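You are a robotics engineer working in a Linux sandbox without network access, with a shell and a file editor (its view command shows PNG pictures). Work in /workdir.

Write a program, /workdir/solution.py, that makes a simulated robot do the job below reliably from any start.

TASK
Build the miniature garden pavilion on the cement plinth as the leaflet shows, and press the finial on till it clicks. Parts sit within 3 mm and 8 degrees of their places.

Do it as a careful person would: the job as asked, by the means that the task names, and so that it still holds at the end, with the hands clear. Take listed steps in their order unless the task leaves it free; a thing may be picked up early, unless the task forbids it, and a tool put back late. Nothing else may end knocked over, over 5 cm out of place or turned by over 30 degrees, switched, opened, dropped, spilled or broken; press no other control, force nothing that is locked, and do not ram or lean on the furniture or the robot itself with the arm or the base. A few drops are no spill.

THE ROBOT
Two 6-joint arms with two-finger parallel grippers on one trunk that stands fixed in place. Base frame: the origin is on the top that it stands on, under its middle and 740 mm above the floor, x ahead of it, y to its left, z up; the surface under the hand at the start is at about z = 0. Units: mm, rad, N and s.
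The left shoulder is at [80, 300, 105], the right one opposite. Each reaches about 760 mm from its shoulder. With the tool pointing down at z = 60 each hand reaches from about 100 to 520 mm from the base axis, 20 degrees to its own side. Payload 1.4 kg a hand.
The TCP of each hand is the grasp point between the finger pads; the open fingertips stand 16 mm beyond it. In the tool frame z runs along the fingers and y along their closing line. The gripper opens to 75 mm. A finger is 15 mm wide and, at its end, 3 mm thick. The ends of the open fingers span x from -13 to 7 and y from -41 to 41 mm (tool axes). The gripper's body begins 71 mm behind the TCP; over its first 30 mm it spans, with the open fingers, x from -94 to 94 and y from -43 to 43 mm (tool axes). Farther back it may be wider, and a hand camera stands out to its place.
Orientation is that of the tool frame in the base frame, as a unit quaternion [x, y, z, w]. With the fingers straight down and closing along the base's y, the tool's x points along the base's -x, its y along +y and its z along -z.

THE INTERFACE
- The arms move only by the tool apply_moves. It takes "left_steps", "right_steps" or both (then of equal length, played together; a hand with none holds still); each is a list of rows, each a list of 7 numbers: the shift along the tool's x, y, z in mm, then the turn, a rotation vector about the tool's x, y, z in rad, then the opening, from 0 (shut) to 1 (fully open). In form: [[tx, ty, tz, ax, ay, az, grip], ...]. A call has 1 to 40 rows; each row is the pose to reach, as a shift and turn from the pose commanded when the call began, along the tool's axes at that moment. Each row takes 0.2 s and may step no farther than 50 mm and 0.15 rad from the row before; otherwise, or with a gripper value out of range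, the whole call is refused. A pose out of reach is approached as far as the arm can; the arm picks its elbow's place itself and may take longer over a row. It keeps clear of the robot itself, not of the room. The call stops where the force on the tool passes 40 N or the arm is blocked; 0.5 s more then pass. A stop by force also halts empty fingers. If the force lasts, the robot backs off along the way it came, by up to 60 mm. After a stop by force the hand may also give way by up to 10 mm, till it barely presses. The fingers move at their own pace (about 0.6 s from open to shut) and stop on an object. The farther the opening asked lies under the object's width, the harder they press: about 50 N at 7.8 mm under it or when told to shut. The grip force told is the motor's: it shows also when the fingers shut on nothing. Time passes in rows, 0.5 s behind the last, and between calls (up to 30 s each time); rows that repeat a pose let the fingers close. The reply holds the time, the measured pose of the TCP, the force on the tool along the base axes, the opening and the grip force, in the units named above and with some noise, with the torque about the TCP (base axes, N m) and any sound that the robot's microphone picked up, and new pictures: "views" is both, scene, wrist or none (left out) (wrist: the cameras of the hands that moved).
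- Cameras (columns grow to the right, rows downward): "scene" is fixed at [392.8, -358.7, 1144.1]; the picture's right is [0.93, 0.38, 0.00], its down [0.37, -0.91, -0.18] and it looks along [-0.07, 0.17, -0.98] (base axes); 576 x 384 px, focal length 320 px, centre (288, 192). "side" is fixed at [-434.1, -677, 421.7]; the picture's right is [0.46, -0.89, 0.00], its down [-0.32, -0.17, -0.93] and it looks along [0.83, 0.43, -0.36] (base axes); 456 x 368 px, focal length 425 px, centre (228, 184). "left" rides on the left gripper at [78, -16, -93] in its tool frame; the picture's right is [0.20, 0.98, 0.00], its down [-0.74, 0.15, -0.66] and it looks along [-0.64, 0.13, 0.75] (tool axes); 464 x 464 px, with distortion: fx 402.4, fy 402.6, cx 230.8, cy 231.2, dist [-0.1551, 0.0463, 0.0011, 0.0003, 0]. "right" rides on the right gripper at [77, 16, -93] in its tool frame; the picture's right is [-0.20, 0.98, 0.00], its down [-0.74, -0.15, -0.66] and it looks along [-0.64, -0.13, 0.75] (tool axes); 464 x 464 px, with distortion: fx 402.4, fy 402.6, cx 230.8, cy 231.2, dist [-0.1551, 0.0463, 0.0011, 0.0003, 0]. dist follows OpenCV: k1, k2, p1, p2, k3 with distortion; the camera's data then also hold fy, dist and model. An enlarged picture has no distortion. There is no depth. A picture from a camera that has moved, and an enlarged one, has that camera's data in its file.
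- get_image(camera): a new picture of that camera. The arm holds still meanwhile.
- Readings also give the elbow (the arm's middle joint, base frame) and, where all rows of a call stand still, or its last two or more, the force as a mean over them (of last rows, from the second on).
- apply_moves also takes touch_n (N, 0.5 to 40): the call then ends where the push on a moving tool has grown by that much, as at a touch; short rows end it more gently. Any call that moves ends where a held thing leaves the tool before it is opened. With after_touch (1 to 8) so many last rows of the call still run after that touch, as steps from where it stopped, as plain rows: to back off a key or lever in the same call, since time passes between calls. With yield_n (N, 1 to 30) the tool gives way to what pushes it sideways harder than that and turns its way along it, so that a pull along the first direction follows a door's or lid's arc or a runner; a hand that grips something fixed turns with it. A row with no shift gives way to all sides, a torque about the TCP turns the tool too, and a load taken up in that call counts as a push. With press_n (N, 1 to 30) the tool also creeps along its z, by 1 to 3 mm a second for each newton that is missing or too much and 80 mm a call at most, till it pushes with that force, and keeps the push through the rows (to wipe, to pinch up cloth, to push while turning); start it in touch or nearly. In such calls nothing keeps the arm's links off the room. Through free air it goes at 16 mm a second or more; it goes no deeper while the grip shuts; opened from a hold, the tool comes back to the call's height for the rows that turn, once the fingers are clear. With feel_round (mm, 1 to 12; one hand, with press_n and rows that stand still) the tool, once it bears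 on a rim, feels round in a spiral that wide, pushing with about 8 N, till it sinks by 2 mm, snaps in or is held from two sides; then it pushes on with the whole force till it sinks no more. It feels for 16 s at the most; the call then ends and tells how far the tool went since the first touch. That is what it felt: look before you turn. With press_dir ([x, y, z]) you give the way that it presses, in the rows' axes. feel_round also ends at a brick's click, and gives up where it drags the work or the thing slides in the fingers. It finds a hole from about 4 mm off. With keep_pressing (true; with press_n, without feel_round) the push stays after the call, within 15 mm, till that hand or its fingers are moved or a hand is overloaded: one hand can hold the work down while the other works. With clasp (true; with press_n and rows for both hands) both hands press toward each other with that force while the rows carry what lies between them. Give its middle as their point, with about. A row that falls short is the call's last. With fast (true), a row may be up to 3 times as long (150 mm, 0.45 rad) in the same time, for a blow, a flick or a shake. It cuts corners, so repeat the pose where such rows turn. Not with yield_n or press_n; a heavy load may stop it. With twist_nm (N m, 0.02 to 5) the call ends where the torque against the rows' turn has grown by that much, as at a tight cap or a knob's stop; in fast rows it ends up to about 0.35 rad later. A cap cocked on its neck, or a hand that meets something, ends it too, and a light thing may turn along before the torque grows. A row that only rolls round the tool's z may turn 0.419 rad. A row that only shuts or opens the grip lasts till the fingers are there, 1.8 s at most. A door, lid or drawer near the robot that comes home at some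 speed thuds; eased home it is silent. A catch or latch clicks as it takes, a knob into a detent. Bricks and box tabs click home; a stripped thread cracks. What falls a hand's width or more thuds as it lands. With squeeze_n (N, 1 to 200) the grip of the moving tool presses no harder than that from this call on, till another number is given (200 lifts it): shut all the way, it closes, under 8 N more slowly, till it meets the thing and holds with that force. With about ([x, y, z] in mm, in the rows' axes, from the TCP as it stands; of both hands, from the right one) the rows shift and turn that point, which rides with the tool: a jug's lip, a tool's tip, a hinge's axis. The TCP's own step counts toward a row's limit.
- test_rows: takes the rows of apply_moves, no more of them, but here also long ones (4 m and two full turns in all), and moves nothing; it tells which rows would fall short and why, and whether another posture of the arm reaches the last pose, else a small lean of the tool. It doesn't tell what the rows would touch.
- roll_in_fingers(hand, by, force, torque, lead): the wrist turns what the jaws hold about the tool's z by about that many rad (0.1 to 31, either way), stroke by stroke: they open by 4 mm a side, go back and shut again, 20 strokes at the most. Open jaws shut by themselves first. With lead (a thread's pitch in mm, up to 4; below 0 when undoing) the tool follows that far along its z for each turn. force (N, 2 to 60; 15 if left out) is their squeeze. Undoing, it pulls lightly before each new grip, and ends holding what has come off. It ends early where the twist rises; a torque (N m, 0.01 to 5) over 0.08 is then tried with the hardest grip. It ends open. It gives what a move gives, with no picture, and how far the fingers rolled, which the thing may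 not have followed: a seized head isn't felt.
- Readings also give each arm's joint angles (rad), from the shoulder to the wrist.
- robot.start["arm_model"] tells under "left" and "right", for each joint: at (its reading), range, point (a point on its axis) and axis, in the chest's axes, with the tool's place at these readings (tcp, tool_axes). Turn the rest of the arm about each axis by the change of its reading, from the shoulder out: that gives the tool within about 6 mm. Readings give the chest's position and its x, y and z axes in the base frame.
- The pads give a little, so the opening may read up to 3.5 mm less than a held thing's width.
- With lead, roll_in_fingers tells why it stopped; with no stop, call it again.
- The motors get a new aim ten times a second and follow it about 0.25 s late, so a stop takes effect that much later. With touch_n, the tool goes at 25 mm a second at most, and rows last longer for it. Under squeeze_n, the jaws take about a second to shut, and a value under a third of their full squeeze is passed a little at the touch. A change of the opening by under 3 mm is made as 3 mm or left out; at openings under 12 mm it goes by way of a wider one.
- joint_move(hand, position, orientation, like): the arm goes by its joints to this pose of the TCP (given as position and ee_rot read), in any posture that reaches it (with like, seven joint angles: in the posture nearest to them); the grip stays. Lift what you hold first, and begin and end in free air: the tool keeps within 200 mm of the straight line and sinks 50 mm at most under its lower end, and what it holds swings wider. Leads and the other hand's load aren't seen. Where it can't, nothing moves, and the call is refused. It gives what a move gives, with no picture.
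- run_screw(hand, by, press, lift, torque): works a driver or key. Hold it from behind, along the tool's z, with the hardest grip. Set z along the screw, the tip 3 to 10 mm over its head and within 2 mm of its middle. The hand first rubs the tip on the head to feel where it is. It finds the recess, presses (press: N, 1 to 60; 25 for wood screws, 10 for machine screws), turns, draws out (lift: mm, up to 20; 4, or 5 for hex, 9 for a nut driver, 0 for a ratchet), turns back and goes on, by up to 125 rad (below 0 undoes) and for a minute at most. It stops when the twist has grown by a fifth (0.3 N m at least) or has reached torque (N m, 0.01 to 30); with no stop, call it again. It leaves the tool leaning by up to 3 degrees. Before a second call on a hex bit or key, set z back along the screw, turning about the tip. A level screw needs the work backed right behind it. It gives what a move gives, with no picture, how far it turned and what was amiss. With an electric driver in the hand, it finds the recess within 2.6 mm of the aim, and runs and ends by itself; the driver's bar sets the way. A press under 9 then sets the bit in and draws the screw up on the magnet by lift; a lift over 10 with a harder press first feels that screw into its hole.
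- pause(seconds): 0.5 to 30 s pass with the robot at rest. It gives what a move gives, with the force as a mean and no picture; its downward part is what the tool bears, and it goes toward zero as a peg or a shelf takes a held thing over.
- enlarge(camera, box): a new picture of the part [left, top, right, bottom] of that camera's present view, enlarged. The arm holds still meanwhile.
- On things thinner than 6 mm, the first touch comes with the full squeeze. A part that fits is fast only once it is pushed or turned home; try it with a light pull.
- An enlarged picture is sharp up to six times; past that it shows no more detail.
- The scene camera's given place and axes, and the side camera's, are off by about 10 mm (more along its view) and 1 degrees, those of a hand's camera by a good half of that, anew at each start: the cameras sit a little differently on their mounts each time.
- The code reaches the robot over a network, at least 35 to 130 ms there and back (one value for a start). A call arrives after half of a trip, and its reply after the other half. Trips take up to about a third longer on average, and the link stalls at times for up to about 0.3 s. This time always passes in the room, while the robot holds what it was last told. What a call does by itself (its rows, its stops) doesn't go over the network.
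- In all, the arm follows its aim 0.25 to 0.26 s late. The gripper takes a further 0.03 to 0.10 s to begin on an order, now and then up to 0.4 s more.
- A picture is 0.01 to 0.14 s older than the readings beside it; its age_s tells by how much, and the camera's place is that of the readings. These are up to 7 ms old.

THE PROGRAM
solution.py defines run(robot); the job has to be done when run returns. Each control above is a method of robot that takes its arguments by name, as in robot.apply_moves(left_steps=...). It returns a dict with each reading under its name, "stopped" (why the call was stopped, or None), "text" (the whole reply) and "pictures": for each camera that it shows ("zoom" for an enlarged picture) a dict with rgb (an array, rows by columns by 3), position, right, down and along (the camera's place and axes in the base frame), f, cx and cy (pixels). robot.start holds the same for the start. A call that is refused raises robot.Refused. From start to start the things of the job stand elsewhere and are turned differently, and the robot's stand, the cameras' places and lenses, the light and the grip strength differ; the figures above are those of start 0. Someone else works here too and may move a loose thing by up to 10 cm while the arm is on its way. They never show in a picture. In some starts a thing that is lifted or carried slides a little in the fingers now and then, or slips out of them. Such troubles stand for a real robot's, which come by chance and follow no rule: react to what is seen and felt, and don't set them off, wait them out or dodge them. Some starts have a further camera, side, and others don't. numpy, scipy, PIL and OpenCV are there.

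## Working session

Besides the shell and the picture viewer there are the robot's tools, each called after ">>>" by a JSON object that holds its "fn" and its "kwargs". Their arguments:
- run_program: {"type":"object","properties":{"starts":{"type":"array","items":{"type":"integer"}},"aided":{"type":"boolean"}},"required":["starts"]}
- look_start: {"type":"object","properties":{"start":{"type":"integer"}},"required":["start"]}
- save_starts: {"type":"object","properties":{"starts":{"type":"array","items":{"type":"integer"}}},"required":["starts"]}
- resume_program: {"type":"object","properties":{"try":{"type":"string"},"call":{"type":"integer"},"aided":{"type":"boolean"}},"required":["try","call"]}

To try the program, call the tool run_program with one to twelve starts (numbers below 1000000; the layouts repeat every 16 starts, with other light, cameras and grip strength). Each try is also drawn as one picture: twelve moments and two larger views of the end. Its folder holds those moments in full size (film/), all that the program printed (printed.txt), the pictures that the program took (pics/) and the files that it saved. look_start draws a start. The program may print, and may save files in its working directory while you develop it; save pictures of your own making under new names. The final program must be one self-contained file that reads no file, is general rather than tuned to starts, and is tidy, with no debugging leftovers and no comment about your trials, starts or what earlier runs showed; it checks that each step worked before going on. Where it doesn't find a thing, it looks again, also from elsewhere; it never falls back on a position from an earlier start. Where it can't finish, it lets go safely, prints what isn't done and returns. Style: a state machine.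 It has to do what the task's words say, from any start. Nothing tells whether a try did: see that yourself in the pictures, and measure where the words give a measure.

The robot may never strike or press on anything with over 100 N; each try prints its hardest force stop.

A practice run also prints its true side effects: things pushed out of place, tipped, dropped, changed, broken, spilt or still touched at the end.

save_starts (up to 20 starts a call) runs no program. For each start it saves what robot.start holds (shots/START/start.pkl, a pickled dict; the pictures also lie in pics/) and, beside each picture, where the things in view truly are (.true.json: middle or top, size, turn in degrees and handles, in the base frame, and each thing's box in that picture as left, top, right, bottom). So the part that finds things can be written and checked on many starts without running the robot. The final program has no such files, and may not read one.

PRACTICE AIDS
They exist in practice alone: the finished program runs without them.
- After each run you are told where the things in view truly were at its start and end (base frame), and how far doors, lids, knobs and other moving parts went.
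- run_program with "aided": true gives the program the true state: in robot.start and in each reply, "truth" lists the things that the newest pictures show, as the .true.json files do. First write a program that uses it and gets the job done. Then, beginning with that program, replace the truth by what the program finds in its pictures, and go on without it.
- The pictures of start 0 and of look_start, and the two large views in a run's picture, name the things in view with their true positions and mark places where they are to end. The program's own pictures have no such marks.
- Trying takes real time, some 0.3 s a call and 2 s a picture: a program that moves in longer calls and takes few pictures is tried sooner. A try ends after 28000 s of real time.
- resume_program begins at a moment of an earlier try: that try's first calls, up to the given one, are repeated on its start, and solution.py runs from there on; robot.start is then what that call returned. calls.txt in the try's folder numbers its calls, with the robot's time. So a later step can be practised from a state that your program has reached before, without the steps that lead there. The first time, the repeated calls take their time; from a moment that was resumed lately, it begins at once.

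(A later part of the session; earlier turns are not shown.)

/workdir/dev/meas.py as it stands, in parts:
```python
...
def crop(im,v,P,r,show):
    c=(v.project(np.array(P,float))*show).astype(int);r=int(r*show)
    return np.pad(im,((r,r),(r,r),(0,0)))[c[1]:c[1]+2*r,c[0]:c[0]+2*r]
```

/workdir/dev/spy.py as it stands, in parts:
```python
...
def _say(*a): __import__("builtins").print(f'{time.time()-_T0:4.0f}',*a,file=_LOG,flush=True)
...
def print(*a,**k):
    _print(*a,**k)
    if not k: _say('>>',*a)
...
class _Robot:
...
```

>>> {"fn": "run_program", "kwargs": {"starts": [160,161,162,163,164,165,166,167]}}

```text
start 160: the program ran to its end; ended at 1612 s after 1097 calls; force stops 0; side effects: none; picture: runs/051_start160/film.png
truly, at the start (base frame, mm): cement plinth middle [510.0, -194.0, 15.0], turned -82.0 degrees; step block middle [376.0, -632.0, 10.0], turned 25.0 degrees; miniature table middle [354.0, -449.0, 19.0], turned 28.0 degrees; drum stool middle [397.0, -544.0, 13.0], turned -108.0 degrees; grooved post middle [255.0, 179.0, 56.0], turned -117.0 degrees; grooved post middle [227.0, 126.0, 56.0], turned -117.0 degrees; grooved post middle [200.0, 73.0, 56.0], turned -117.0 degrees; grooved post middle [172.0, 19.0, 56.0], turned -117.0 degrees; low railing middle [283.0, 125.0, 22.0], turned -117.0 degrees; low railing middle [232.0, 27.0, 22.0], turned -117.0 degrees; lattice screen middle [295.0, 57.0, 41.0], turned -117.0 degrees; beam frame middle [262.0, -192.0, 6.0], turned 44.0 degrees; large roof middle [589.0, -449.0, 32.0], turned -143.0 degrees; small roof middle [125.0, -453.0, 25.0], turned 103.0 degrees; finial middle [319.0, -377.0, 7.0], turned -143.0 degrees; leaflet middle [562.0, 186.0, 133.0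], turned -107.0 degrees
truly, at the end (base frame, mm): cement plinth middle [487.0, -196.0, 15.0], turned -101.0 degrees; step block middle [417.0, -182.0, 17.0], turned -101.0 degrees; miniature table middle [506.0, -200.0, 37.0], turned 38.0 degrees; drum stool middle [483.0, -224.0, 31.0], turned -113.0 degrees; grooved post middle [463.0, -140.0, 68.0], turned 169.0 degrees; grooved post middle [561.0, -159.0, 68.0], turned 169.0 degrees; grooved post middle [541.0, -257.0, 68.0], turned 169.0 degrees; low railing middle [492.0, -247.0, 46.0], turned 169.0 degrees; low railing middle [512.0, -150.0, 46.0], turned 169.0 degrees; lattice screen middle [551.0, -208.0, 65.0], turned -101.0 degrees; beam frame middle [503.0, -198.0, 116.0], turned -101.0 degrees; large roof middle [503.0, -198.0, 146.0], turned -101.0 degrees; small roof middle [504.0, -198.0, 196.0], turned -101.0 degrees; finial middle [504.0, -198.0, 225.0], turned -173.0 degrees
The step block is in its place.
The drum stool is in its place.
The drum stool is in its place.
The miniature table is in its place.
The grooved post is in its place.
The grooved post is in its place.
The grooved post is in its place.
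The grooved post is in its place.
The lattice screen is in its place.
The low railing is in its place.
reach: the low railing is not under the fingers
The low railing is in its place.
The beam frame is in its place.
The large roof is in its place.
The small roof is in its place.
The finial is in its place.
The pavilion is built, and the finial has clicked on.

start 161: the program ran to its end; ended at 1397 s after 898 calls; force stops 0; side effects: none; picture: runs/051_start161/film.png
truly, at the start (base frame, mm): cement plinth middle [190.0, -91.0, 15.0], turned -91.0 degrees; step block middle [353.0, -373.0, 10.0], turned 19.0 degrees; miniature table middle [296.0, 41.0, 19.0], turned -15.0 degrees; drum stool middle [644.0, -73.0, 13.0], turned 149.0 degrees; drum stool middle [539.0, -352.0, 13.0], turned -121.0 degrees; grooved post middle [218.0, 298.0, 56.0], turned -94.0 degrees; grooved post middle [214.0, 238.0, 56.0], turned -94.0 degrees; grooved post middle [210.0, 178.0, 56.0], turned -94.0 degrees; grooved post middle [206.0, 118.0, 56.0], turned -94.0 degrees; low railing middle [266.0, 260.0, 22.0], turned -94.0 degrees; low railing middle [258.0, 150.0, 22.0], turned -94.0 degrees; lattice screen middle [304.0, 202.0, 41.0], turned -94.0 degrees; beam frame middle [416.0, 309.0, 6.0], turned -165.0 degrees; large roof middle [427.0, -197.0, 32.0], turned 11.0 degrees; small roof middle [451.0, -358.0, 25.0], turned 10.0 degrees; finial middle [267.0, -324.0, 7.0], turned -25.0 degrees
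truly, at the end (base frame, mm): cement plinth middle [190.0, -91.0, 15.0], turned -91.0 degrees; step block middle [118.0, -89.0, 17.0], turned -91.0 degrees; miniature table middle [208.0, -91.0, 37.0], turned 67.0 degrees; drum stool middle [190.0, -119.0, 31.0], turned -110.0 degrees; drum stool middle [191.0, -62.0, 31.0], turned 35.0 degrees; grooved post middle [156.0, -40.0, 68.0], turned 89.0 degrees; grooved post middle [256.0, -42.0, 68.0], turned 179.0 degrees; grooved post middle [154.0, -140.0, 68.0], turned -91.0 degrees; low railing middle [204.0, -141.0, 46.0], turned 179.0 degrees; low railing middle [206.0, -41.0, 46.0], turned 179.0 degrees; lattice screen middle [255.0, -93.0, 65.0], turned -91.0 degrees; beam frame middle [205.0, -91.0, 116.0], turned 89.0 degrees; large roof middle [205.0, -91.0, 146.0], turned 88.0 degrees; small roof middle [205.0, -92.0, 196.0], turned 88.0 degrees; finial middle [205.0, -92.0, 225.0], turned -140.0 degrees
The step block is in its place.
The drum stool is in its place.
The drum stool is in its place.
The miniature table is in its place.
The grooved post is in its place.
The grooved post is in its place.
The grooved post is in its place.
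The grooved post is in its place.
The lattice screen is in its place.
The low railing is in its place.
The low railing is in its place.
The beam frame is in its place.
The large roof is in its place.
The small roof is in its place.
The finial is in its place.
The pavilion is built, and the finial has clicked on.

start 162: the program ran to its end; ended at 1357 s after 882 calls; force stops 0; side effects: none; picture: runs/051_start162/film.png
truly, at the start (base frame, mm): cement plinth middle [370.0, -185.0, 15.0], turned -95.0 degrees; step block middle [106.0, -116.0, 10.0], turned -173.0 degrees; miniature table middle [214.0, -366.0, 19.0], turned -117.0 degrees; drum stool middle [218.0, -241.0, 13.0], turned 117.0 degrees; drum stool middle [476.0, -627.0, 13.0], turned -148.0 degrees; grooved post middle [259.0, 132.0, 56.0], turned -92.0 degrees; grooved post middle [257.0, 72.0, 56.0], turned -92.0 degrees; grooved post middle [256.0, 12.0, 56.0], turned -92.0 degrees; grooved post middle [254.0, -48.0, 56.0], turned -92.0 degrees; low railing middle [308.0, 96.0, 22.0], turned -92.0 degrees; low railing middle [305.0, -14.0, 22.0], turned -92.0 degrees; lattice screen middle [348.0, 40.0, 41.0], turned -92.0 degrees; beam frame middle [456.0, 96.0, 6.0], turned 168.0 degrees; large roof middle [592.0, -422.0, 32.0], turned 15.0 degrees; small roof middle [321.0, -388.0, 25.0], turned -162.0 degrees; finial middle [90.0, -554.0, 7.0], turned 118.0 degrees
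truly, at the end (base frame, mm): cement plinth middle [370.0, -185.0, 15.0], turned -95.0 degrees; step block middle [297.0, -178.0, 17.0], turned -95.0 degrees; miniature table middle [388.0, -186.0, 37.0], turned -26.0 degrees; drum stool middle [373.0, -156.0, 31.0], turned -88.0 degrees; grooved post middle [331.0, -231.0, 68.0], turned 175.0 degrees; grooved post middle [340.0, -132.0, 68.0], turned 175.0 degrees; grooved post middle [430.0, -240.0, 68.0], turned 175.0 degrees; grooved post middle [439.0, -140.0, 68.0], turned 175.0 degrees; low railing middle [380.0, -235.0, 46.0], turned 175.0 degrees; low railing middle [389.0, -136.0, 46.0], turned 175.0 degrees; lattice screen middle [434.0, -190.0, 65.0], turned -95.0 degrees; beam frame middle [385.0, -186.0, 116.0], turned 175.0 degrees; large roof middle [386.0, -185.0, 146.0], turned -5.0 degrees; small roof middle [386.0, -185.0, 196.0], turned -95.0 degrees; finial middle [386.0, -185.0, 225.0], turned 148.0 degrees
The step block is in its place.
The drum stool is in its place.
The drum stool is in its place.
The miniature table is in its place.
The grooved post is in its place.
The grooved post is in its place.
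The grooved post is in its place.
The grooved post is in its place.
The lattice screen is in its place.
The low railing is in its place.
The low railing is in its place.
The beam frame is in its place.
The large roof is in its place.
The small roof is in its place.
The finial is in its place.
The pavilion is built, and the finial has clicked on.

start 163: the program ran to its end; ended at 1521 s after 1130 calls; force stops 0; side effects: none; picture: runs/051_start163/film.png
truly, at the start (base frame, mm): cement plinth middle [302.0, 85.0, 15.0], turned -88.0 degrees; step block middle [464.0, 14.0, 10.0], turned 109.0 degrees; miniature table middle [353.0, -84.0, 19.0], turned -114.0 degrees; drum stool middle [119.0, -145.0, 13.0], turned 121.0 degrees; drum stool middle [250.0, -199.0, 13.0], turned -37.0 degrees; grooved post middle [194.0, 448.0, 56.0], turned -92.0 degrees; grooved post middle [191.0, 388.0, 56.0], turned -92.0 degrees; grooved post middle [189.0, 328.0, 56.0], turned -92.0 degrees; grooved post middle [187.0, 268.0, 56.0], turned -92.0 degrees; low railing middle [242.0, 412.0, 22.0], turned -92.0 degrees; low railing middle [238.0, 302.0, 22.0], turned -92.0 degrees; lattice screen middle [282.0, 355.0, 41.0], turned -92.0 degrees; beam frame middle [391.0, 264.0, 6.0], turned -90.0 degrees; large roof middle [499.0, -172.0, 32.0], turned 31.0 degrees; small roof middle [393.0, -402.0, 25.0], turned 146.0 degrees; finial middle [267.0, -100.0, 7.0], turned -83.0 degrees
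truly, at the end (base frame, mm): cement plinth middle [302.0, 85.0, 15.0], turned -88.0 degrees; step block middle [231.0, 83.0, 17.0], turned -89.0 degrees; miniature table middle [321.0, 86.0, 37.0], turned -102.0 degrees; drum stool middle [302.0, 114.0, 31.0], turned 171.0 degrees; drum stool middle [304.0, 56.0, 31.0], turned -2.0 degrees; grooved post middle [369.0, 36.0, 68.0], turned -178.0 degrees; grooved post middle [269.0, 34.0, 68.0], turned -178.0 degrees; grooved post middle [366.0, 137.0, 68.0], turned 2.0 degrees; low railing middle [318.0, 35.0, 46.0], turned -178.0 degrees; low railing middle [316.0, 135.0, 46.0], turned 2.0 degrees; beam frame middle [318.0, 85.0, 116.0], turned -88.0 degrees; large roof middle [318.0, 86.0, 146.0], turned 91.0 degrees; small roof middle [318.0, 85.0, 196.0], turned -89.0 degrees; finial middle [318.0, 85.0, 225.0], turned -176.0 degrees
The step block is in its place.
The drum stool is in its place.
The miniature table is in its place.
The drum stool is in its place.
The grooved post is in its place.
The grooved post is in its place.
The grooved post is in its place.
The grooved post is in its place.
The lattice screen is in its place.
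The low railing is in its place.
The low railing is in its place.
The beam frame is in its place.
The large roof is in its place.
The small roof is in its place.
reach: the finial is not at the fingers
pick: the finial is not where it was
The finial is in its place.
The pavilion is built, and the finial has clicked on.

start 164: the program ran to its end; ended at 1196 s after 1007 calls; force stops 0; side effects: none; picture: runs/051_start164/film.png
truly, at the start (base frame, mm): cement plinth middle [283.0, -140.0, 15.0], turned -10.0 degrees; step block middle [170.0, -439.0, 10.0], turned 67.0 degrees; miniature table middle [490.0, -135.0, 19.0], turned -117.0 degrees; drum stool middle [548.0, -135.0, 13.0], turned 106.0 degrees; drum stool middle [588.0, -224.0, 13.0], turned 119.0 degrees; grooved post middle [178.0, 231.0, 56.0], turned -98.0 degrees; grooved post middle [169.0, 171.0, 56.0], turned -98.0 degrees; grooved post middle [161.0, 112.0, 56.0], turned -98.0 degrees; grooved post middle [152.0, 52.0, 56.0], turned -98.0 degrees; low railing middle [222.0, 189.0, 22.0], turned -98.0 degrees; low railing middle [207.0, 80.0, 22.0], turned -98.0 degrees; lattice screen middle [256.0, 128.0, 41.0], turned -98.0 degrees; beam frame middle [394.0, 159.0, 6.0], turned 81.0 degrees; large roof middle [325.0, -363.0, 32.0], turned -105.0 degrees; small roof middle [407.0, -534.0, 25.0], turned -158.0 degrees; finial middle [416.0, -206.0, 7.0], turned -64.0 degrees
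truly, at the end (base frame, mm): cement plinth middle [283.0, -140.0, 15.0], turned -10.0 degrees; step block middle [270.0, -211.0, 17.0], turned -10.0 degrees; miniature table middle [286.0, -122.0, 37.0], turned -103.0 degrees; drum stool middle [311.0, -144.0, 31.0], turned 162.0 degrees; drum stool middle [254.0, -134.0, 31.0], turned 55.0 degrees; grooved post middle [326.0, -183.0, 68.0], turned 170.0 degrees; grooved post middle [245.0, -68.0, 68.0], turned 170.0 degrees; grooved post middle [228.0, -166.0, 68.0], turned -100.0 degrees; grooved post middle [343.0, -85.0, 68.0], turned -100.0 degrees; low railing middle [236.0, -117.0, 46.0], turned -100.0 degrees; low railing middle [335.0, -134.0, 46.0], turned -100.0 degrees; lattice screen middle [294.0, -76.0, 65.0], turned 170.0 degrees; beam frame middle [286.0, -125.0, 116.0], turned -10.0 degrees; large roof middle [287.0, -125.0, 146.0], turned -10.0 degrees; small roof middle [287.0, -124.0, 196.0], turned -100.0 degrees; finial middle [287.0, -124.0, 225.0], turned -149.0 degrees
The step block is in its place.
The drum stool is in its place.
The drum stool is in its place.
The miniature table is in its place.
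The grooved post is in its place.
The grooved post is in its place.
The grooved post is in its place.
The grooved post is in its place.
The lattice screen is in its place.
The low railing is in its place.
The low railing is in its place.
The beam frame is in its place.
The large roof is in its place.
The small roof is in its place.
The finial is in its place.
The pavilion is built, and the finial has clicked on.

start 165: the program ran to its end; ended at 1706 s after 1375 calls; force stops 0; side effects: none; picture: runs/051_start165/film.png
truly, at the start (base frame, mm): cement plinth middle [216.0, -103.0, 15.0], turned 172.0 degrees; step block middle [195.0, -351.0, 10.0], turned 146.0 degrees; miniature table middle [260.0, -264.0, 19.0], turned -37.0 degrees; drum stool middle [551.0, -329.0, 13.0], turned -70.0 degrees; drum stool middle [438.0, -425.0, 13.0], turned -128.0 degrees; grooved post middle [154.0, 224.0, 56.0], turned -64.0 degrees; grooved post middle [180.0, 170.0, 56.0], turned -64.0 degrees; grooved post middle [206.0, 116.0, 56.0], turned -64.0 degrees; grooved post middle [232.0, 62.0, 56.0], turned -64.0 degrees; low railing middle [214.0, 214.0, 22.0], turned -64.0 degrees; low railing middle [262.0, 115.0, 22.0], turned -64.0 degrees; lattice screen middle [276.0, 183.0, 41.0], turned -64.0 degrees; beam frame middle [435.0, 146.0, 6.0], turned -112.0 degrees; large roof middle [439.0, -175.0, 32.0], turned -69.0 degrees; small roof middle [269.0, -477.0, 25.0], turned -56.0 degrees; parts holder middle [233.0, 163.0, 9.0], turned -64.0 degrees
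truly, at the end (base frame, mm): cement plinth middle [216.0, -103.0, 15.0], turned 172.0 degrees; step block middle [227.0, -32.0, 17.0], turned 172.0 degrees; drum stool middle [244.0, -109.0, 31.0], turned -16.0 degrees; grooved post middle [172.0, -61.0, 68.0], turned -98.0 degrees; grooved post middle [271.0, -75.0, 68.0], turned -98.0 degrees; grooved post middle [257.0, -175.0, 68.0], turned 172.0 degrees; grooved post middle [158.0, -160.0, 68.0], turned -8.0 degrees; low railing middle [264.0, -125.0, 46.0], turned -98.0 degrees; low railing middle [164.0, -111.0, 46.0], turned -98.0 degrees; lattice screen middle [207.0, -168.0, 65.0], turned 172.0 degrees; beam frame middle [215.0, -118.0, 116.0], turned 172.0 degrees; large roof middle [215.0, -117.0, 146.0], turned -8.0 degrees; small roof middle [216.0, -117.0, 196.0], turned 82.0 degrees; finial middle [216.0, -117.0, 225.0], turned -132.0 degrees
The step block is in its place.
The drum stool is in its place.
The drum stool is in its place.
pick: the miniature table is not where it was
Not found: finial
bring: the right arm was stopped: stopped in row 8 (right hand): the held thing left the tool; the commanded pose is now the measured one
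The miniature table is in its place.
calibrate: the left arm was stopped: row 24 (row 24: the arm would meet the robot's body; short by 12.0 mm and 0.087 rad)
The grooved post is in its place.
The grooved post is in its place.
The grooved post is in its place.
The grooved post is in its place.
The lattice screen is in its place.
The low railing is in its place.
The low railing is in its place.
The beam frame is in its place.
The large roof is in its place.
The small roof is in its place.
The finial is in its place.
The pavilion is built, and the finial has clicked on.

start 166: the program ran to its end; ended at 1300 s after 1053 calls; force stops 0; side effects: none; picture: runs/051_start166/film.png
truly, at the start (base frame, mm): cement plinth middle [309.0, -80.0, 15.0], turned -5.0 degrees; step block middle [544.0, -131.0, 10.0], turned 65.0 degrees; miniature table middle [337.0, -460.0, 19.0], turned 96.0 degrees; drum stool middle [456.0, -112.0, 13.0], turned 112.0 degrees; drum stool middle [369.0, -560.0, 13.0], turned 109.0 degrees; grooved post middle [222.0, 251.0, 56.0], turned -87.0 degrees; grooved post middle [226.0, 191.0, 56.0], turned -87.0 degrees; grooved post middle [229.0, 131.0, 56.0], turned -87.0 degrees; grooved post middle [232.0, 72.0, 56.0], turned -87.0 degrees; low railing middle [274.0, 219.0, 22.0], turned -87.0 degrees; low railing middle [280.0, 109.0, 22.0], turned -87.0 degrees; lattice screen middle [319.0, 166.0, 41.0], turned -87.0 degrees; beam frame middle [439.0, 123.0, 6.0], turned -166.0 degrees; large roof middle [391.0, -327.0, 32.0], turned -101.0 degrees; small roof middle [143.0, -430.0, 25.0], turned -110.0 degrees; finial middle [531.0, -416.0, 7.0], turned 61.0 degrees
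truly, at the end (base frame, mm): cement plinth middle [309.0, -80.0, 15.0], turned -5.0 degrees; step block middle [302.0, -152.0, 17.0], turned -5.0 degrees; miniature table middle [310.0, -61.0, 37.0], turned 158.0 degrees; drum stool middle [279.0, -77.0, 31.0], turned 126.0 degrees; drum stool middle [337.0, -82.0, 31.0], turned -167.0 degrees; grooved post middle [256.0, -111.0, 68.0], turned 175.0 degrees; grooved post middle [265.0, -11.0, 68.0], turned 175.0 degrees; grooved post middle [356.0, -119.0, 68.0], turned 175.0 degrees; grooved post middle [364.0, -19.0, 68.0], turned -95.0 degrees; low railing middle [261.0, -60.0, 46.0], turned -95.0 degrees; low railing middle [360.0, -69.0, 46.0], turned -95.0 degrees; lattice screen middle [315.0, -15.0, 65.0], turned -5.0 degrees; beam frame middle [311.0, -65.0, 116.0], turned 175.0 degrees; large roof middle [311.0, -64.0, 146.0], turned -5.0 degrees; small roof middle [312.0, -65.0, 196.0], turned -95.0 degrees; finial middle [312.0, -65.0, 225.0], turned -118.0 degrees
The step block is in its place.
The drum stool is in its place.
The drum stool is in its place.
The miniature table is in its place.
The grooved post is in its place.
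The grooved post is in its place.
The grooved post is in its place.
The grooved post is in its place.
The lattice screen is in its place.
The low railing is in its place.
The low railing is in its place.
The beam frame is in its place.
The large roof is in its place.
The small roof is in its place.
The finial is in its place.
The pavilion is built, and the finial has clicked on.

start 167: the program ran to its end; ended at 1321 s after 955 calls; force stops 0; side effects: none; picture: runs/051_start167/film.png
truly, at the start (base frame, mm): cement plinth middle [411.0, -75.0, 15.0], turned -96.0 degrees; step block middle [205.0, 16.0, 10.0], turned -164.0 degrees; miniature table middle [162.0, -341.0, 19.0], turned 64.0 degrees; drum stool middle [325.0, -233.0, 13.0], turned 107.0 degrees; drum stool middle [439.0, -465.0, 13.0], turned 80.0 degrees; grooved post middle [200.0, 276.0, 56.0], turned -92.0 degrees; grooved post middle [198.0, 216.0, 56.0], turned -92.0 degrees; grooved post middle [196.0, 156.0, 56.0], turned -92.0 degrees; grooved post middle [194.0, 96.0, 56.0], turned -92.0 degrees; low railing middle [249.0, 240.0, 22.0], turned -92.0 degrees; low railing middle [245.0, 130.0, 22.0], turned -92.0 degrees; lattice screen middle [289.0, 183.0, 41.0], turned -92.0 degrees; beam frame middle [425.0, 212.0, 6.0], turned 122.0 degrees; large roof middle [372.0, -346.0, 32.0], turned -96.0 degrees; small roof middle [313.0, -522.0, 25.0], turned -118.0 degrees; finial middle [550.0, -195.0, 7.0], turned -75.0 degrees
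truly, at the end (base frame, mm): cement plinth middle [411.0, -75.0, 15.0], turned -96.0 degrees; step block middle [339.0, -67.0, 17.0], turned -96.0 degrees; miniature table middle [430.0, -77.0, 37.0], turned 37.0 degrees; drum stool middle [408.0, -103.0, 31.0], turned 120.0 degrees; grooved post middle [371.0, -121.0, 68.0], turned 174.0 degrees; grooved post middle [470.0, -131.0, 68.0], turned 174.0 degrees; grooved post middle [382.0, -21.0, 68.0], turned -96.0 degrees; grooved post middle [481.0, -31.0, 68.0], turned 174.0 degrees; low railing middle [421.0, -126.0, 46.0], turned 174.0 degrees; low railing middle [431.0, -26.0, 46.0], turned 174.0 degrees; lattice screen middle [475.0, -81.0, 65.0], turned -96.0 degrees; beam frame middle [426.0, -76.0, 116.0], turned 84.0 degrees; large roof middle [427.0, -75.0, 146.0], turned -96.0 degrees; small roof middle [428.0, -75.0, 196.0], turned -96.0 degrees; finial middle [428.0, -75.0, 225.0], turned 128.0 degrees
The step block is in its place.
The drum stool is in its place.
The drum stool is in its place.
The miniature table is in its place.
The grooved post is in its place.
The grooved post is in its place.
The grooved post is in its place.
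The grooved post is in its place.
The lattice screen is in its place.
The low railing is in its place.
The low railing is in its place.
The beam frame is in its place.
The large roof is in its place.
The small roof is in its place.
The finial is in its place.
The pavilion is built, and the finial has clicked on.
```

```bash
cd /workdir; ls runs/051_start160 | grep -v "^ck\|^v[0-9]\|^r[0-9]"; ls runs/051_start160/pics | head -5; ls runs/051_start160/pics | grep -c true; tail -3 runs/051_start160/printed.txt | cut -c1-300; cat tools/judge.py; python3 tools/judge.py 051; ls shots | head -3; head -c 700 $(ls shots/*/pics/*scene*.true.json | head -1)
```

```text
calls.txt
dev.txt
film
film.png
pics
printed.txt
sights.pkl
solution.py
start.pkl
000_left.json
000_left.png
000_right.json
000_right.png
000_scene.json
0
The small roof is in its place.
The finial is in its place.
The pavilion is built, and the finial has clicked on.
"""judge.py RUN: states, messages and counts of the tries of a run"""
import sys,glob,re
for d in sorted(glob.glob(f'/workdir/runs/{sys.argv[1]}*')):
    try: L=open(d+'/dev.txt').read()
    except FileNotFoundError: continue
    print(d.split('/')[-1],'withdraws',len(re.findall('->withdraw',L)),'set_downs',L.count('[set_down]'),'pulls',L.count('[pull]'),'presses',L.count('[press]'),re.findall(r'END.*',L), [x[:90] for x in re.findall(r'!! (.*)',L) if 'snap' not in x or 'short' in x][:4])
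051_start160 withdraws 1 set_downs 1 pulls 4 presses 1 ['END 1097 calls 1 tries rss 431'] []
051_start161 withdraws 0 set_downs 0 pulls 0 presses 1 ['END 898 calls 1 tries rss 445'] []
051_start162 withdraws 0 set_downs 1 pulls 0 presses 1 ['END 882 calls 1 tries rss 427'] []
051_start163 withdraws 5 set_downs 1 pulls 0 presses 2 ['END 1130 calls 1 tries rss 431'] ['apply_moves stopped in row 3 (right hand): the arm was blocked (hand on something outside)']
051_start164 withdraws 0 set_downs 0 pulls 0 presses 1 ['END 1007 calls 1 tries rss 434'] []
051_start165 withdraws 0 set_downs 1 pulls 0 presses 1 ['END 1375 calls 1 tries rss 471'] ['apply_moves stopped in row 8 (right hand): the held thing left the tool; the commanded pos', 'apply_moves None {\'left hand out of reach, approached as far as the arm can\': "row 24 (row']
051_start166 withdraws 2 set_downs 2 pulls 0 presses 1 ['END 1053 calls 1 tries rss 448'] []
051_start167 withdraws 0 set_downs 1 pulls 0 presses 1 ['END 955 calls 1 tries rss 433'] []
0
1
10
{"time_s": 0.0, "things": [{"name": "cement plinth", "centre": [510.0, -194.0, 15.0], "size": [164.0, 194.0, 30.0], "yaw": -82.0, "tilt": 0, "foot_top_z": [0.0, 30.0], "box": [313, 186, 371, 244]}, {"name": "step block", "centre": [376.0, -632.0, 10.0], "size": [46.0, 32.0, 20.0], "yaw": 25.0, "tilt": 0, "foot_top_z": [0.0, 20.0], "box": [249, 312, 263, 324]}, {"name": "miniature table", "centre": [354.0, -449.0, 19.0], "size": [31.0, 31.0, 37.0], "yaw": 28.0, "tilt": 0, "foot_top_z": [0.0, 37.0], "box": [266, 261, 276, 270]}, {"name": "drum stool", "centre": [397.0, -544.0, 13.0], "size": [16.0, 16.0, 25.0], "yaw": -108.0, "tilt": 0, "foot_top_z": [0.0, 25.0]}, {"name": "drum stool", "centr
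```

```bash
cd /workdir; cat dev/spy.py; grep -A45 "ck\|\[pick\]" runs/051_start167/dev.txt | tail -62
```

```text
# ---- development only: logs, overlays, checkpoints ----
import re,pickle,time,traceback,os,glob
_LOG=open('dev.txt','w');_N=[0];_T0=time.time();_SEEN=[];_U=[0];_C=[0];_LAST=[None];_SIGHTS=[]
def _say(*a): __import__("builtins").print(f'{time.time()-_T0:4.0f}',*a,file=_LOG,flush=True)
def _rss(): return f'rss {__import__("resource").getrusage(0).ru_maxrss//1024}'
def _r(v,n=1): return ' '.join(f'{x:.{n}f}' for x in np.ravel(v)).join('()')
def _g(d): return _r(np.r_[d[:3],d[3:]/DEG])
def _wrap(cls,name,after=None,before=None):
    if not hasattr(cls,name): return
    f=getattr(cls,name)
    def g(s,*a,**k):
        c=before(s,*a,**k) if before else None
        r=f(s,*a,**k)
        if after: after(s,r,c,*a,**k)
        return r
    g.__name__=name;setattr(cls,name,g)
def _flush():
    if not _SEEN: return
    v=_SEEN[0][0].view;k=1.5 if v.size[0]<500 else 1;im=cv2.resize(v.rgb[:,:,::-1].copy(),None,fx=k,fy=k,interpolation=cv2.INTER_CUBIC)
    for s,col in _SEEN:
        s=Sight(s.view,s.shape,s.T,s.covariance,s.beside,s.before)
        if s.sample(3/k):
            p=np.clip(np.round((s.pixels()+.5)*k-.5),0,np.array(im.shape[1::-1])-1).astype(int);im[p[:,1],p[:,0]]=col
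    cv2.imwrite(f'v{v.n:03d}.jpg',im,[1,88]);_SEEN.clear()
def _mark(s,col):
    if _SEEN and _SEEN[0][0].view is not s.view: _flush()
    _SEEN.append((s,col))
def _vinit(s,r,c,*a):
    _N[0]+=1;s.n=_N[0]
    if _KEEP and s.size[0]<600: cv2.imwrite(f'r{s.n:03d}.jpg',s.rgb[:,:,::-1],[1,97,cv2.IMWRITE_JPEG_SAMPLING_FACTOR,cv2.IMWRITE_JPEG_SAMPLING_FACTOR_444])
_KEEP=True
_wrap(View,'__init__',_vinit)
def _pic(a,v,c,*x,**k):
    d=gap(a.chain.forward(c),a.chain.forward(a.q))
    if length(d[:3])>.8: _say('     picture moved',_g(d))
    v.arm=dict(side=a.side,q=a.q,aim=a.aim,held=a.held and a.held.kind.name,mount=a.told_mount,F=a.reply[a.side+'_contact_force'],gap=a.gap)
_wrap(Arm,'picture',_pic,lambda a,*x,**k:a.q)
def _srch(s,r,c,*a): _LAST[0]=s
_wrap(Sight,'search',_srch)
def _note(name,s,ok): _SIGHTS.append(dict(name=name,ok=ok,n=s.view.n,f=s.view.f,centre=s.view.centre,T=s.T,expected=s.expected,cov=s.covariance,beside=list(s.beside),before=list(s.before),merit=s.merit,camera=s.view.camera.T,info=s.information,pull=s.pull,arm=getattr(s.view,'arm',None)))
def _took(w,r,c,f,s):
    name=getattr(getattr(f,'kind',0),'name','fingers');_note(name,s,True)
    _mark(s,(0,255,0));_say(f'    v{s.view.n}',name,f'm{s.merit:.2f} n{len(s.points)} s{s.strain:.0f}',_g(gap(s.expected,s.T)))
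_wrap(World,'take_in',_took)
def _obs(w,r,c,t,v,*a):
    if r is not True and _LAST[0] is not c: s=_LAST[0];_note(t.kind.name,s,False);_mark(s,(255,0,255));_say(f'    v{v.n}',t.kind.name,r,f'm{s.merit:.2f} n{len(s.points)}',_r(s.shares(t.kind.colour),2))
_wrap(World,'observe',_obs,lambda w,t,v,*a:_LAST[0])
_wrap(World,'find',lambda w,r,c,t,v,*a,**k:_say('   find',t.kind.name,r,_r(t.middle) if r else '',f'yaw {yaw_of(t.T)/DEG:.0f} lean {lean_of(t.T)/DEG:.0f}' if r else ''))
def _registry():
    R={}
    for n,k in globals().items():
        if isinstance(k,Kind):
            R[n]=k;R[n+'.shape']=k.shape
            for i,g in enumerate(grasps_of(k)): R[f'{n}.g{i}']=g
        elif isinstance(k,Colour): R[n]=k
    for i,g in enumerate(BULB_GRASPS): R[f'bulb{i}']=g
    for i,p in enumerate(p for s in LEAFLET_STEPS for p in s): R[f'place{i}']=p
    return R
_REG=_registry();_IDS={id(v):k for k,v in _REG.items()}
class _P(pickle.Pickler):
    def persistent_id(s,o):
        if isinstance(o,_Robot): return 'robot'
        if isinstance(o,View): return 'none'
        if isinstance(o,type) and o.__module__==Job.__module__: return 'class:'+o.__name__
        return _IDS.get(id(o))
    def reducer_override(s,o):
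        if not isinstance(o,type) and type(o).__module__==Job.__module__ and hasattr(o,'__dict__') and not callable(o):
            import copyreg
            return copyreg._reconstructor,(type(o),object,None),{k:({a:b for a,b in v.items() if a!='pictures'} if k=='reply' else v) for k,v in o.__dict__.items()}
        return NotImplemented
class _Un(pickle.Unpickler):
    def persistent_load(s,p): return s.robot if p=='robot' else None if p=='none' else globals()[p[6:]] if p.startswith('class:') else _REG.get(p)
def _state(n):
    def f(s,*a):
        _say(f'[{n}] t={max(x.reply["t"] for x in s.world.arms):.0f} call={_C[0]}',_rss())
        if n in _STATES:
            with open(f'ck{_C[0]:04d}_{n}.pkl','wb') as o: _P(o).dump((s,_N[0],s.robot.first,s.world.top()))
    return f
_STATES='trace fold_arms survey sweep calibrate choose pick bring set_down check press recover put_away report hook pull judge_plinth'.split()
for _n in _STATES: _wrap(Job,_n,None,_state(_n))
def _chosen(s,r,c):
    e=s.errand
    if e and r.__name__ in('pick','bring','set_down'): _say('  errand',e.part.kind.name,e.arm.side,'tilt',e.grasp.tilt,'hold',_r(carry(e.grasp.T,PAD)),'cost',round(e.cost,1),'drop',e.drop,'place',_r(e.place.T[:3,3]) if e.place else None)
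_wrap(Job,'choose',_chosen)
def _jp(s,r,c):
    e=s.errand
    if s.origin is not None: _say('  plinth',_g(gap(s.origin,s.world.plinth.T@PLINTH_MIDDLE)),'goal',s.stand is not None and _g(gap(s.origin,s.stand)),e and (e.arm.side,_r(e.socket),_r(e.way@s.origin[:3,:3]),round(lean_of(e.pick)/DEG)))
_wrap(Job,'judge_plinth',_jp)
_wrap(Job,'post_watcher',lambda s,r,c:_say('  watcher',s.watcher and _r(s.watcher.camera.T[:3,3]-s.errand.part.middle,0),'own',_r(s.errand.arm.camera.T[:3,3]-s.errand.part.middle,0)))
_wrap(Arm,'lean',lambda a,r,c,p,f:_say('     lean',_r(f),'lag',_r((a.aim-a.q)/DEG),'tool',_r(a.tool.T[:3,3]),_F(a)))
_wrap(Arm,'strive',lambda a,r,c,g:_say('     strive',_r(a.tool_at(g)[:3,3]-a.tool.T[:3,3]),_F(a)))
_print=print
def print(*a,**k):
    _print(*a,**k)
    if not k: _say('>>',*a)
_wrap(Job,'calibrate',lambda s,r,c:_say('  offsets',_r(s.errand.arm.joints.terms/DEG,2),'stand',_g(gap(np.eye(4),s.errand.arm.stand.local)),'hand',_g(gap(np.eye(4),s.errand.arm.hand.local)),'mount',_g(gap(s.errand.arm.told_mount,s.errand.arm.camera.local))))
def _F(arm): return 'F'+_r(arm.reply[arm.side+'_contact_force'])
def _where(n): return lambda s,r,c:_say(f'  {n} ->{r.__name__} call={_C[0]}',_g(gap(s.over_rim(0),s.errand.part.T)),_F(s.errand.arm),f'runups {_U[0]-c} aim {_r(s.aim.offset@s.over_rim(0)[:2,:2])}' if n=='hover' else '')
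for _n in 'hover dip seek sink'.split(): _wrap(Job,_n,_where(_n),lambda s:_U[0])
def _ru(a,r,c,goal,*x): _U[0]+=1;_say('     runup',_r((a.q-goal)/DEG,2),_r(a.tool.T[:3,3]-a.tool_at(goal)[:3,3]))
_wrap(Arm,'run_up',_ru)
_wrap(Job,'reach',lambda s,r,c:_say('  around',_g(s.pad_offset()),'runups',_U[0]-c),lambda s:_U[0])
_wrap(Job,'check',lambda s,r,c:_say('  checked',_g(gap(s.errand.place.T,s.errand.part.local)),'at',_r(s.errand.part.middle)))
_wrap(Arm,'grip',lambda a,r,c,o,*x:_say('  grip',o,a.gap))
class _Robot:
    def __init__(s,r): s.r=r;s.start=r.start;s.first=r.start;s.Refused=r.Refused
    def __getattr__(s,n):
        f=getattr(s.r,n)
        def g(**k):
            r=f(**k);_C[0]+=1
            extra={a:b for a,b in r.items() if a not in s.start and a not in('truth','taken','stopped','stops so far') and not a.endswith(('mean force',)) and not any(w in a for w in('joints allow','of its own','stopped in'))}
            if re.search('sound|click|thud|hear',r.get('text','')): _say('  SOUND',[l for l in r['text'].split('\n') if re.search('sound|click|thud|hear',l)])
            if n!='test_rows' and (r.get('stopped') or extra): _say('  !!',n,r.get('stopped'),extra)
            return r
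        return g
def _dump():
    for s in _SIGHTS:
        for k in 'beside','before': s[k]=[(_IDS.get(id(a)) or (a.solids if isinstance(a,Shape) else (a.centres,a.radius)),T,h) for a,T,h in s[k]]
    pickle.dump(_SIGHTS,open('sights.pkl','wb'))
def _resumed(robot):
    """The job of the checkpoint named in /workdir/resume.txt, and the state to go on with."""
    def when(name):
        u=_Un(open(name,'rb'));u.robot=robot;return abs(max(a.reply['t'] for a in u.load()[0].world.arms)-robot.start['t'])
    name=min(open('/workdir/resume.txt').read().split(),key=when);u=_Un(open(name,'rb'));u.robot=robot
    job,_N[0],robot.first,top=u.load();robot.start=robot.first;_C[0]=int(name.split('ck')[-1][:4]);state=name.split('ck')[-1][5:-4]
    job.world.top=lambda:top;_IDS[id(job.world.top)]='none'
    for a in job.world.arms: a.__dict__.setdefault("angles",a.q)
    new=Job(robot)
    for a,b in [(job.world.scene,new.world.scene)]+[(a.camera,b.camera) for a,b in zip(job.world.arms,new.world.arms)]: a.cast=b.cast
    for a,b in [(job,new),(job.world,new.world),*zip(job.world.arms,new.world.arms)]:
        for k,v in b.__dict__.items(): a.__dict__.setdefault(k,v)
    return job,state
def run(robot):
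    spy=_Robot(robot)
    if robot.start['t']>0:
        job,state=_resumed(spy)
        job.fold_arms=(lambda:_probe(job)) if '_probe' in globals() else getattr(job,state);_IDS[id(job.fold_arms)]='none'
    else: job=Job(spy);pickle.dump({k:v for k,v in robot.start.items() if k!='pictures'},open('start.pkl','wb'))
    try: job.run()
    except Exception: _say(traceback.format_exc());raise
    finally: _flush();_dump();_say('END',_C[0],'calls',job.tries,'tries',_rss())
_wrap(World,'reversals',lambda w,r,c,p,v:_say(f'    v{v.n} reversals',[f'{s.evidence:.0f}/{s.merit:.2f}' for s in r]))
_wrap(Job,'examine',None,_state('examine'))
 846     v386 plinth m0.64 n68 s3 (1.1 -0.8 -1.3 -0.1 -0.2 0.1)
 846     v387 small roof m0.68 n243 s2 (-0.2 -0.5 0.1 0.2 0.2 0.1)
 847      picture moved (-1.5 -0.8 0.2 0.0 -0.2 -0.1)
 847     v388 small roof m0.85 n47 s3 (0.5 0.0 0.1 -0.0 -0.0 -0.0)
 847     v388 finial m0.72 n48 s0 (0.2 0.0 0.1 0.0 0.2 0.0)
 847   watcher (-321 -150 52) own (-108 63 -71)
 848      runup (0.06 0.07 -0.13 0.18 0.02 -0.06) (-0.2 -0.5 -0.3)
 849     v389 small roof m0.66 n249 s0 (0.0 -0.1 0.1 0.1 0.1 0.0)
 849      picture moved (1.3 0.2 -0.3 -0.1 0.0 0.1)
 849     v390 small roof m0.74 n166 s5 (0.3 -0.3 -0.8 -0.1 -0.1 -0.1)
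 850     v390 finial m0.64 n45 s0 (0.2 0.0 0.1 0.0 0.2 0.0)
 850   hover ->dip call=913 (-1.1 -0.0 2.2 -0.1 -0.2 0.1) F(-1.1 0.4 -0.2) runups 1 aim (0.0 0.0)
 852     v391 small roof m0.59 n241 s8 (0.4 0.1 0.3 -0.1 0.1 -0.0)
 852     v392 small roof m0.76 n236 s7 (0.1 -0.4 0.1 -0.3 0.0 -0.1)
 852     v392 finial m0.66 n37 s0 (0.1 0.0 0.1 0.0 0.2 0.0)
 852   dip ->sink call=916 (1.0 -0.2 -6.2 0.3 0.6 0.1) F(0.2 -0.1 1.7) 
 856     v393 small roof m0.66 n244 s2 (1.1 0.9 0.0 0.2 0.2 0.1)
 856     v394 small roof m0.80 n239 s4 (-0.9 0.1 -0.5 -0.2 -0.1 -0.2)
 857     v394 finial m0.64 n35 s0 (0.1 0.0 0.1 0.0 0.2 0.0)
 857   sink ->release call=919 (1.0 0.1 -7.4 0.0 -1.1 0.0) F(-0.3 -0.2 3.4) 
 858   grip 26 26.5
 859 [check] t=1272 call=922 rss 433
 860     v395 small roof m0.63 n247 s3 (-0.4 -1.2 0.0 0.1 -0.0 0.2)
 860     v395 finial m0.81 n18 s0 (-0.4 0.2 -0.2 0.0 0.1 0.0)
 860      picture moved (-0.7 0.0 -0.6 -0.1 -0.1 0.1)
 861     v396 finial m0.63 n54 s5 (0.0 0.9 1.0 -0.2 0.0 0.0)
 861   checked (0.6 3.0 -0.4 -0.2 0.1 60.2) at (435.2 -80.4 224.4)
 861 [choose] t=1272 call=924 rss 433
 861   errand finial right tilt 40 hold (0.0 0.0 18.5) cost 2.6 drop 0.0 place (0.0 0.0 211.5)
 861 [pick] t=1272 call=924 rss 433
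 862   grip 35 35.0
 863      picture moved (-0.5 0.4 0.9 -0.1 -0.0 0.1)
 864     v397 finial m0.68 n59 s6 (1.0 0.7 1.0 0.3 0.3 0.0)
 865     v398 finial m0.70 n65 s0 (0.0 -0.1 0.0 0.1 -0.0 0.0)
 866     v399 finial m0.77 n67 s1 (0.2 0.1 0.1 0.1 0.4 0.0)
 867      runup (0.15 0.12 0.18 -0.05 0.12 0.09) (-0.4 0.7 -1.9)
 867     v400 finial m0.77 n67 s1 (0.4 0.0 0.2 0.0 0.2 -0.0)
 867   around (0.8 0.6 0.5 0.1 0.1 -0.0) runups 1
 868   grip 0 13.6
 868 [press] t=1293 call=936 rss 433
 869      lean (-0.0 -0.0 -2.0) lag (0.1 0.1 -0.4 0.2 -0.1 0.0) tool (428.0 -82.6 238.1) F(-1.4 -1.4 1.5)
 871      lean (-0.0 -0.0 -4.0) lag (0.2 0.6 0.2 0.9 -0.1 -0.0) tool (428.8 -84.1 238.3) F(-0.7 0.0 0.5)
 872      lean (-0.0 -0.0 -6.0) lag (0.3 1.2 0.6 1.8 0.0 0.0) tool (428.5 -84.2 238.1) F(0.3 0.5 1.9)
 873      lean (-0.0 -0.0 -8.0) lag (0.2 1.6 1.2 2.5 -0.1 0.0) tool (428.3 -83.1 237.7) F(0.1 -0.2 5.3)
 874      lean (-0.0 -0.0 -10.0) lag (0.1 2.0 1.9 3.2 -0.2 0.0) tool (428.3 -82.5 237.7) F(0.2 -0.8 7.4)
 875      lean (-0.0 -0.0 -12.0) lag (0.1 2.4 2.5 4.2 -0.4 0.0) tool (429.4 -81.8 237.8) F(0.5 0.0 10.1)
 877      lean (-0.0 -0.0 -14.0) lag (0.1 2.9 2.9 5.3 -0.4 0.1) tool (429.7 -81.5 237.9) F(-0.4 -0.2 11.6)
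 878      lean (-0.0 -0.0 -16.0) lag (0.1 3.4 3.4 6.4 -0.5 0.1) tool (430.5 -81.6 237.8) F(-1.1 -1.2 12.9)
 879      lean (-0.0 -0.0 -18.0) lag (0.0 3.9 3.8 7.4 -0.5 0.2) tool (430.3 -81.4 237.8) F(-0.2 -0.8 13.7)
 881      lean (-0.0 -0.0 -20.0) lag (0.1 4.4 4.3 8.2 -0.7 0.3) tool (430.5 -83.2 237.4) F(-1.7 -0.3 15.7)
 882   SOUND ['heard: snap']
 882   !! apply_moves None {'heard': 'snap'}
 891   grip 24 24.6
 892 [check] t=1316 call=953 rss 433
 892     v401 finial m0.64 n52 s1 (0.9 0.4 0.5 0.3 -0.3 0.0)
 892 >> The finial is in its place.
 892   checked (1.0 3.1 0.1 0.1 0.3 -0.0) at (436.0 -80.5 224.9)
 892 [choose] t=1316 call=954 rss 433
 892 [put_away] t=1316 call=954 rss 433
 894 [report] t=1321 call=955 rss 433
 894 >> The pavilion is built, and the finial has clicked on.
 894 END 955 calls 1 tries rss 433
```

```bash
cd /workdir; python3 -c "
from PIL import Image
for r in ['050_start148','043_start117']:
    im=Image.open(f'runs/{r}/film.png');print(im.size)
a=Image.open('runs/050_start148/film.png');b=Image.open('runs/043_start117/film.png')
w,h=a.size
o=Image.new('RGB',(w,2*int(h*.45)))
o.paste(a.crop((0,int(h*.55),w,h)),(0,0));o.paste(b.crop((0,int(h*.55),w,h)),(0,int(h*.45)));o.save('view/m.png')"
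```

```text
(1280, 1000)
(1280, 1000)
```

View /workdir/view/m.png

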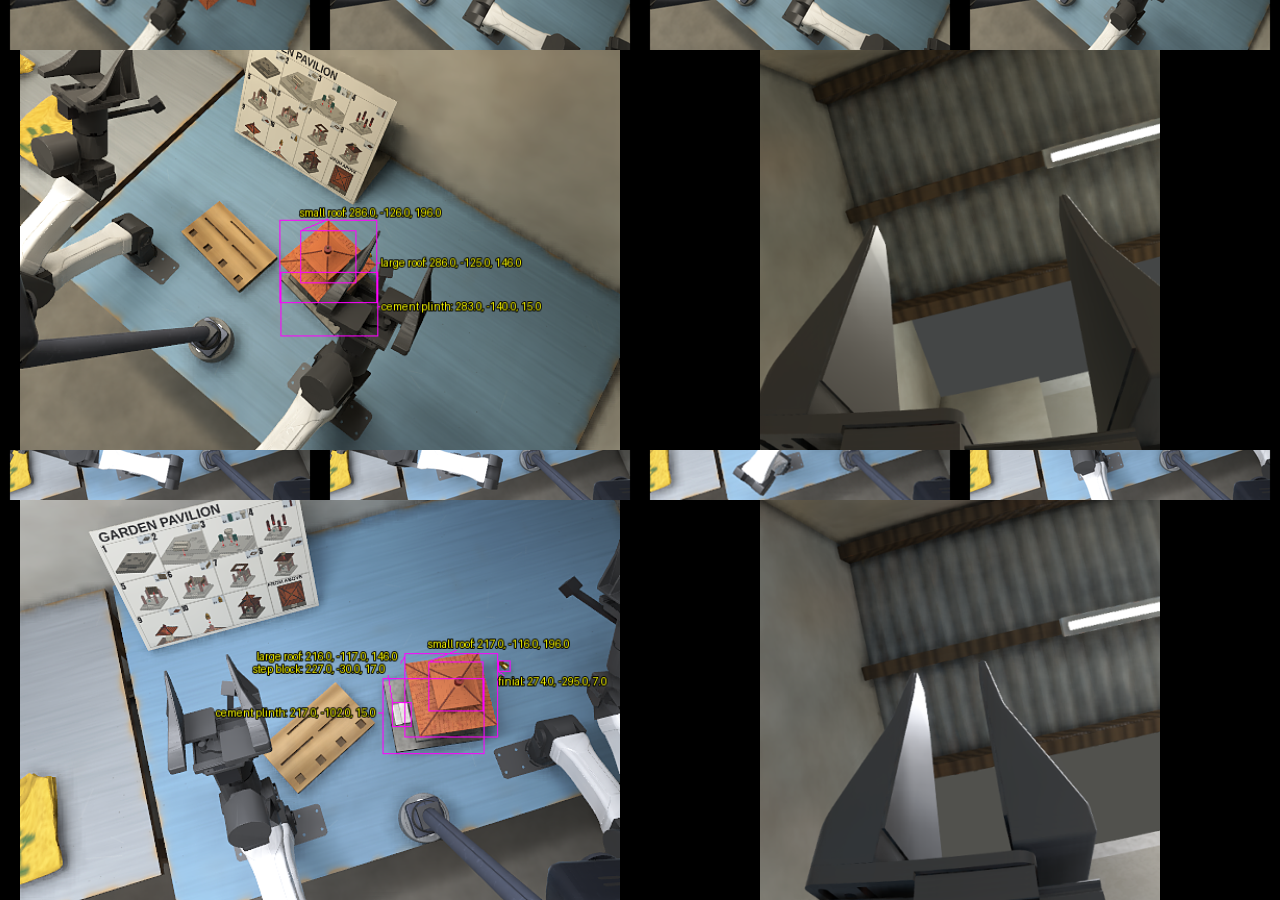

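```bash
cd /workdir; ls runs/051_start167 | grep ck | tail -22 | tr '\n' ' '; cat > dev/truthlog.py <<'E'


# ---- development only: logs the true places of the upper parts ----
_TR={}
_ga=_Robot.__getattr__
def _ga2(s,n):
    f=_ga(s,n)
    def g(**k):
        r=f(**k)
        for t in r.get('truth') or []:
            if t['name'] in('beam frame','large roof','small roof','finial','cement plinth') and _TR.get(t['name'])!=t['centre']:
                _TR[t['name']]=t['centre'];_say('   TRUE',t['name'],t['centre'])
        return r
    return g
_Robot.__getattr__=_ga2
E
ls $PWD/runs/051_start167/ck*_pick.pkl | tail -4
```

```text
ck0766_choose.pkl ck0766_pick.pkl ck0782_bring.pkl ck0816_check.pkl ck0818_choose.pkl ck0818_pick.pkl ck0834_bring.pkl ck0863_check.pkl ck0865_choose.pkl ck0865_pick.pkl ck0881_set_down.pkl ck0888_choose.pkl ck0888_pick.pkl ck0901_bring.pkl ck0922_check.pkl ck0924_choose.pkl ck0924_pick.pkl ck0936_press.pkl ck0953_check.pkl ck0954_choose.pkl ck0954_put_away.pkl ck0955_report.pkl /workdir/runs/051_start167/ck0818_pick.pkl
/workdir/runs/051_start167/ck0865_pick.pkl
/workdir/runs/051_start167/ck0888_pick.pkl
/workdir/runs/051_start167/ck0924_pick.pkl
```

```bash
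cd /workdir; ls $PWD/runs/051_start167/ck0766_pick.pkl > resume.txt; cat tools/build.sh; tools/build.sh dev/spy.py dev/truthlog.py
```

```text
#!/bin/bash
cd /workdir; cat src/[0-9]*.py "$@" > solution.py; python3 -m py_compile solution.py
```

>>> {"fn": "resume_program", "kwargs": {"try": "051_start167", "call": 766, "aided": true}}

```text
start 167: the program crashed; ended at 1021 s after 0 calls; force stops 0; side effects: none; picture: runs/052_start167/film.png
truly, at the start (base frame, mm): cement plinth middle [411.0, -75.0, 15.0], turned -96.0 degrees; step block middle [205.0, 16.0, 10.0], turned -164.0 degrees; miniature table middle [162.0, -341.0, 19.0], turned 64.0 degrees; drum stool middle [325.0, -233.0, 13.0], turned 107.0 degrees; drum stool middle [439.0, -465.0, 13.0], turned 80.0 degrees; grooved post middle [200.0, 276.0, 56.0], turned -92.0 degrees; grooved post middle [198.0, 216.0, 56.0], turned -92.0 degrees; grooved post middle [196.0, 156.0, 56.0], turned -92.0 degrees; grooved post middle [194.0, 96.0, 56.0], turned -92.0 degrees; low railing middle [249.0, 240.0, 22.0], turned -92.0 degrees; low railing middle [245.0, 130.0, 22.0], turned -92.0 degrees; lattice screen middle [289.0, 183.0, 41.0], turned -92.0 degrees; beam frame middle [425.0, 212.0, 6.0], turned 122.0 degrees; large roof middle [372.0, -346.0, 32.0], turned -96.0 degrees; small roof middle [313.0, -522.0, 25.0], turned -118.0 degrees; finial middle [550.0, -195.0, 7.0], turned -75.0 degrees
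truly, at the end (base frame, mm): cement plinth middle [411.0, -75.0, 15.0], turned -96.0 degrees; step block middle [339.0, -67.0, 17.0], turned -96.0 degrees; miniature table middle [430.0, -77.0, 37.0], turned 37.0 degrees; drum stool middle [408.0, -103.0, 31.0], turned 120.0 degrees; drum stool middle [415.0, -46.0, 31.0], turned 100.0 degrees; grooved post middle [371.0, -120.0, 68.0], turned 174.0 degrees; grooved post middle [470.0, -131.0, 68.0], turned 174.0 degrees; grooved post middle [381.0, -21.0, 68.0], turned -96.0 degrees; grooved post middle [480.0, -31.0, 68.0], turned 174.0 degrees; low railing middle [421.0, -126.0, 46.0], turned 173.0 degrees; low railing middle [431.0, -26.0, 46.0], turned 174.0 degrees; lattice screen middle [475.0, -82.0, 65.0], turned -96.0 degrees; beam frame middle [426.0, -77.0, 116.0], turned 84.0 degrees; large roof middle [465.0, -319.0, 32.0], turned -93.0 degrees; small roof middle [313.0, -522.0, 25.0], turned -118.0 degrees; finial middle [550.0, -195.0, 7.0], turned -75.0 degrees
Traceback (most recent call last):
  File "solution.py", line 2667, in run
    job,state=_resumed(spy)
              ~~~~~~~~^^^^^
  File "solution.py", line 2656, in _resumed
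    job,_N[0],robot.first,top=u.load();robot.start=robot.first;_C[0]=int(name.split('ck')[-1][:4]);state=name.split('ck')[-1][5:-4]
                                                                     ~~~^^^^^^^^^^^^^^^^^^^^^^^^^^
ValueError: invalid literal for int() with base 10: '.pkl'
```

```bash
cd /workdir; ls $PWD/runs/051_start167/ck0766_choose.pkl > resume.txt
```

```text
(no output)
```

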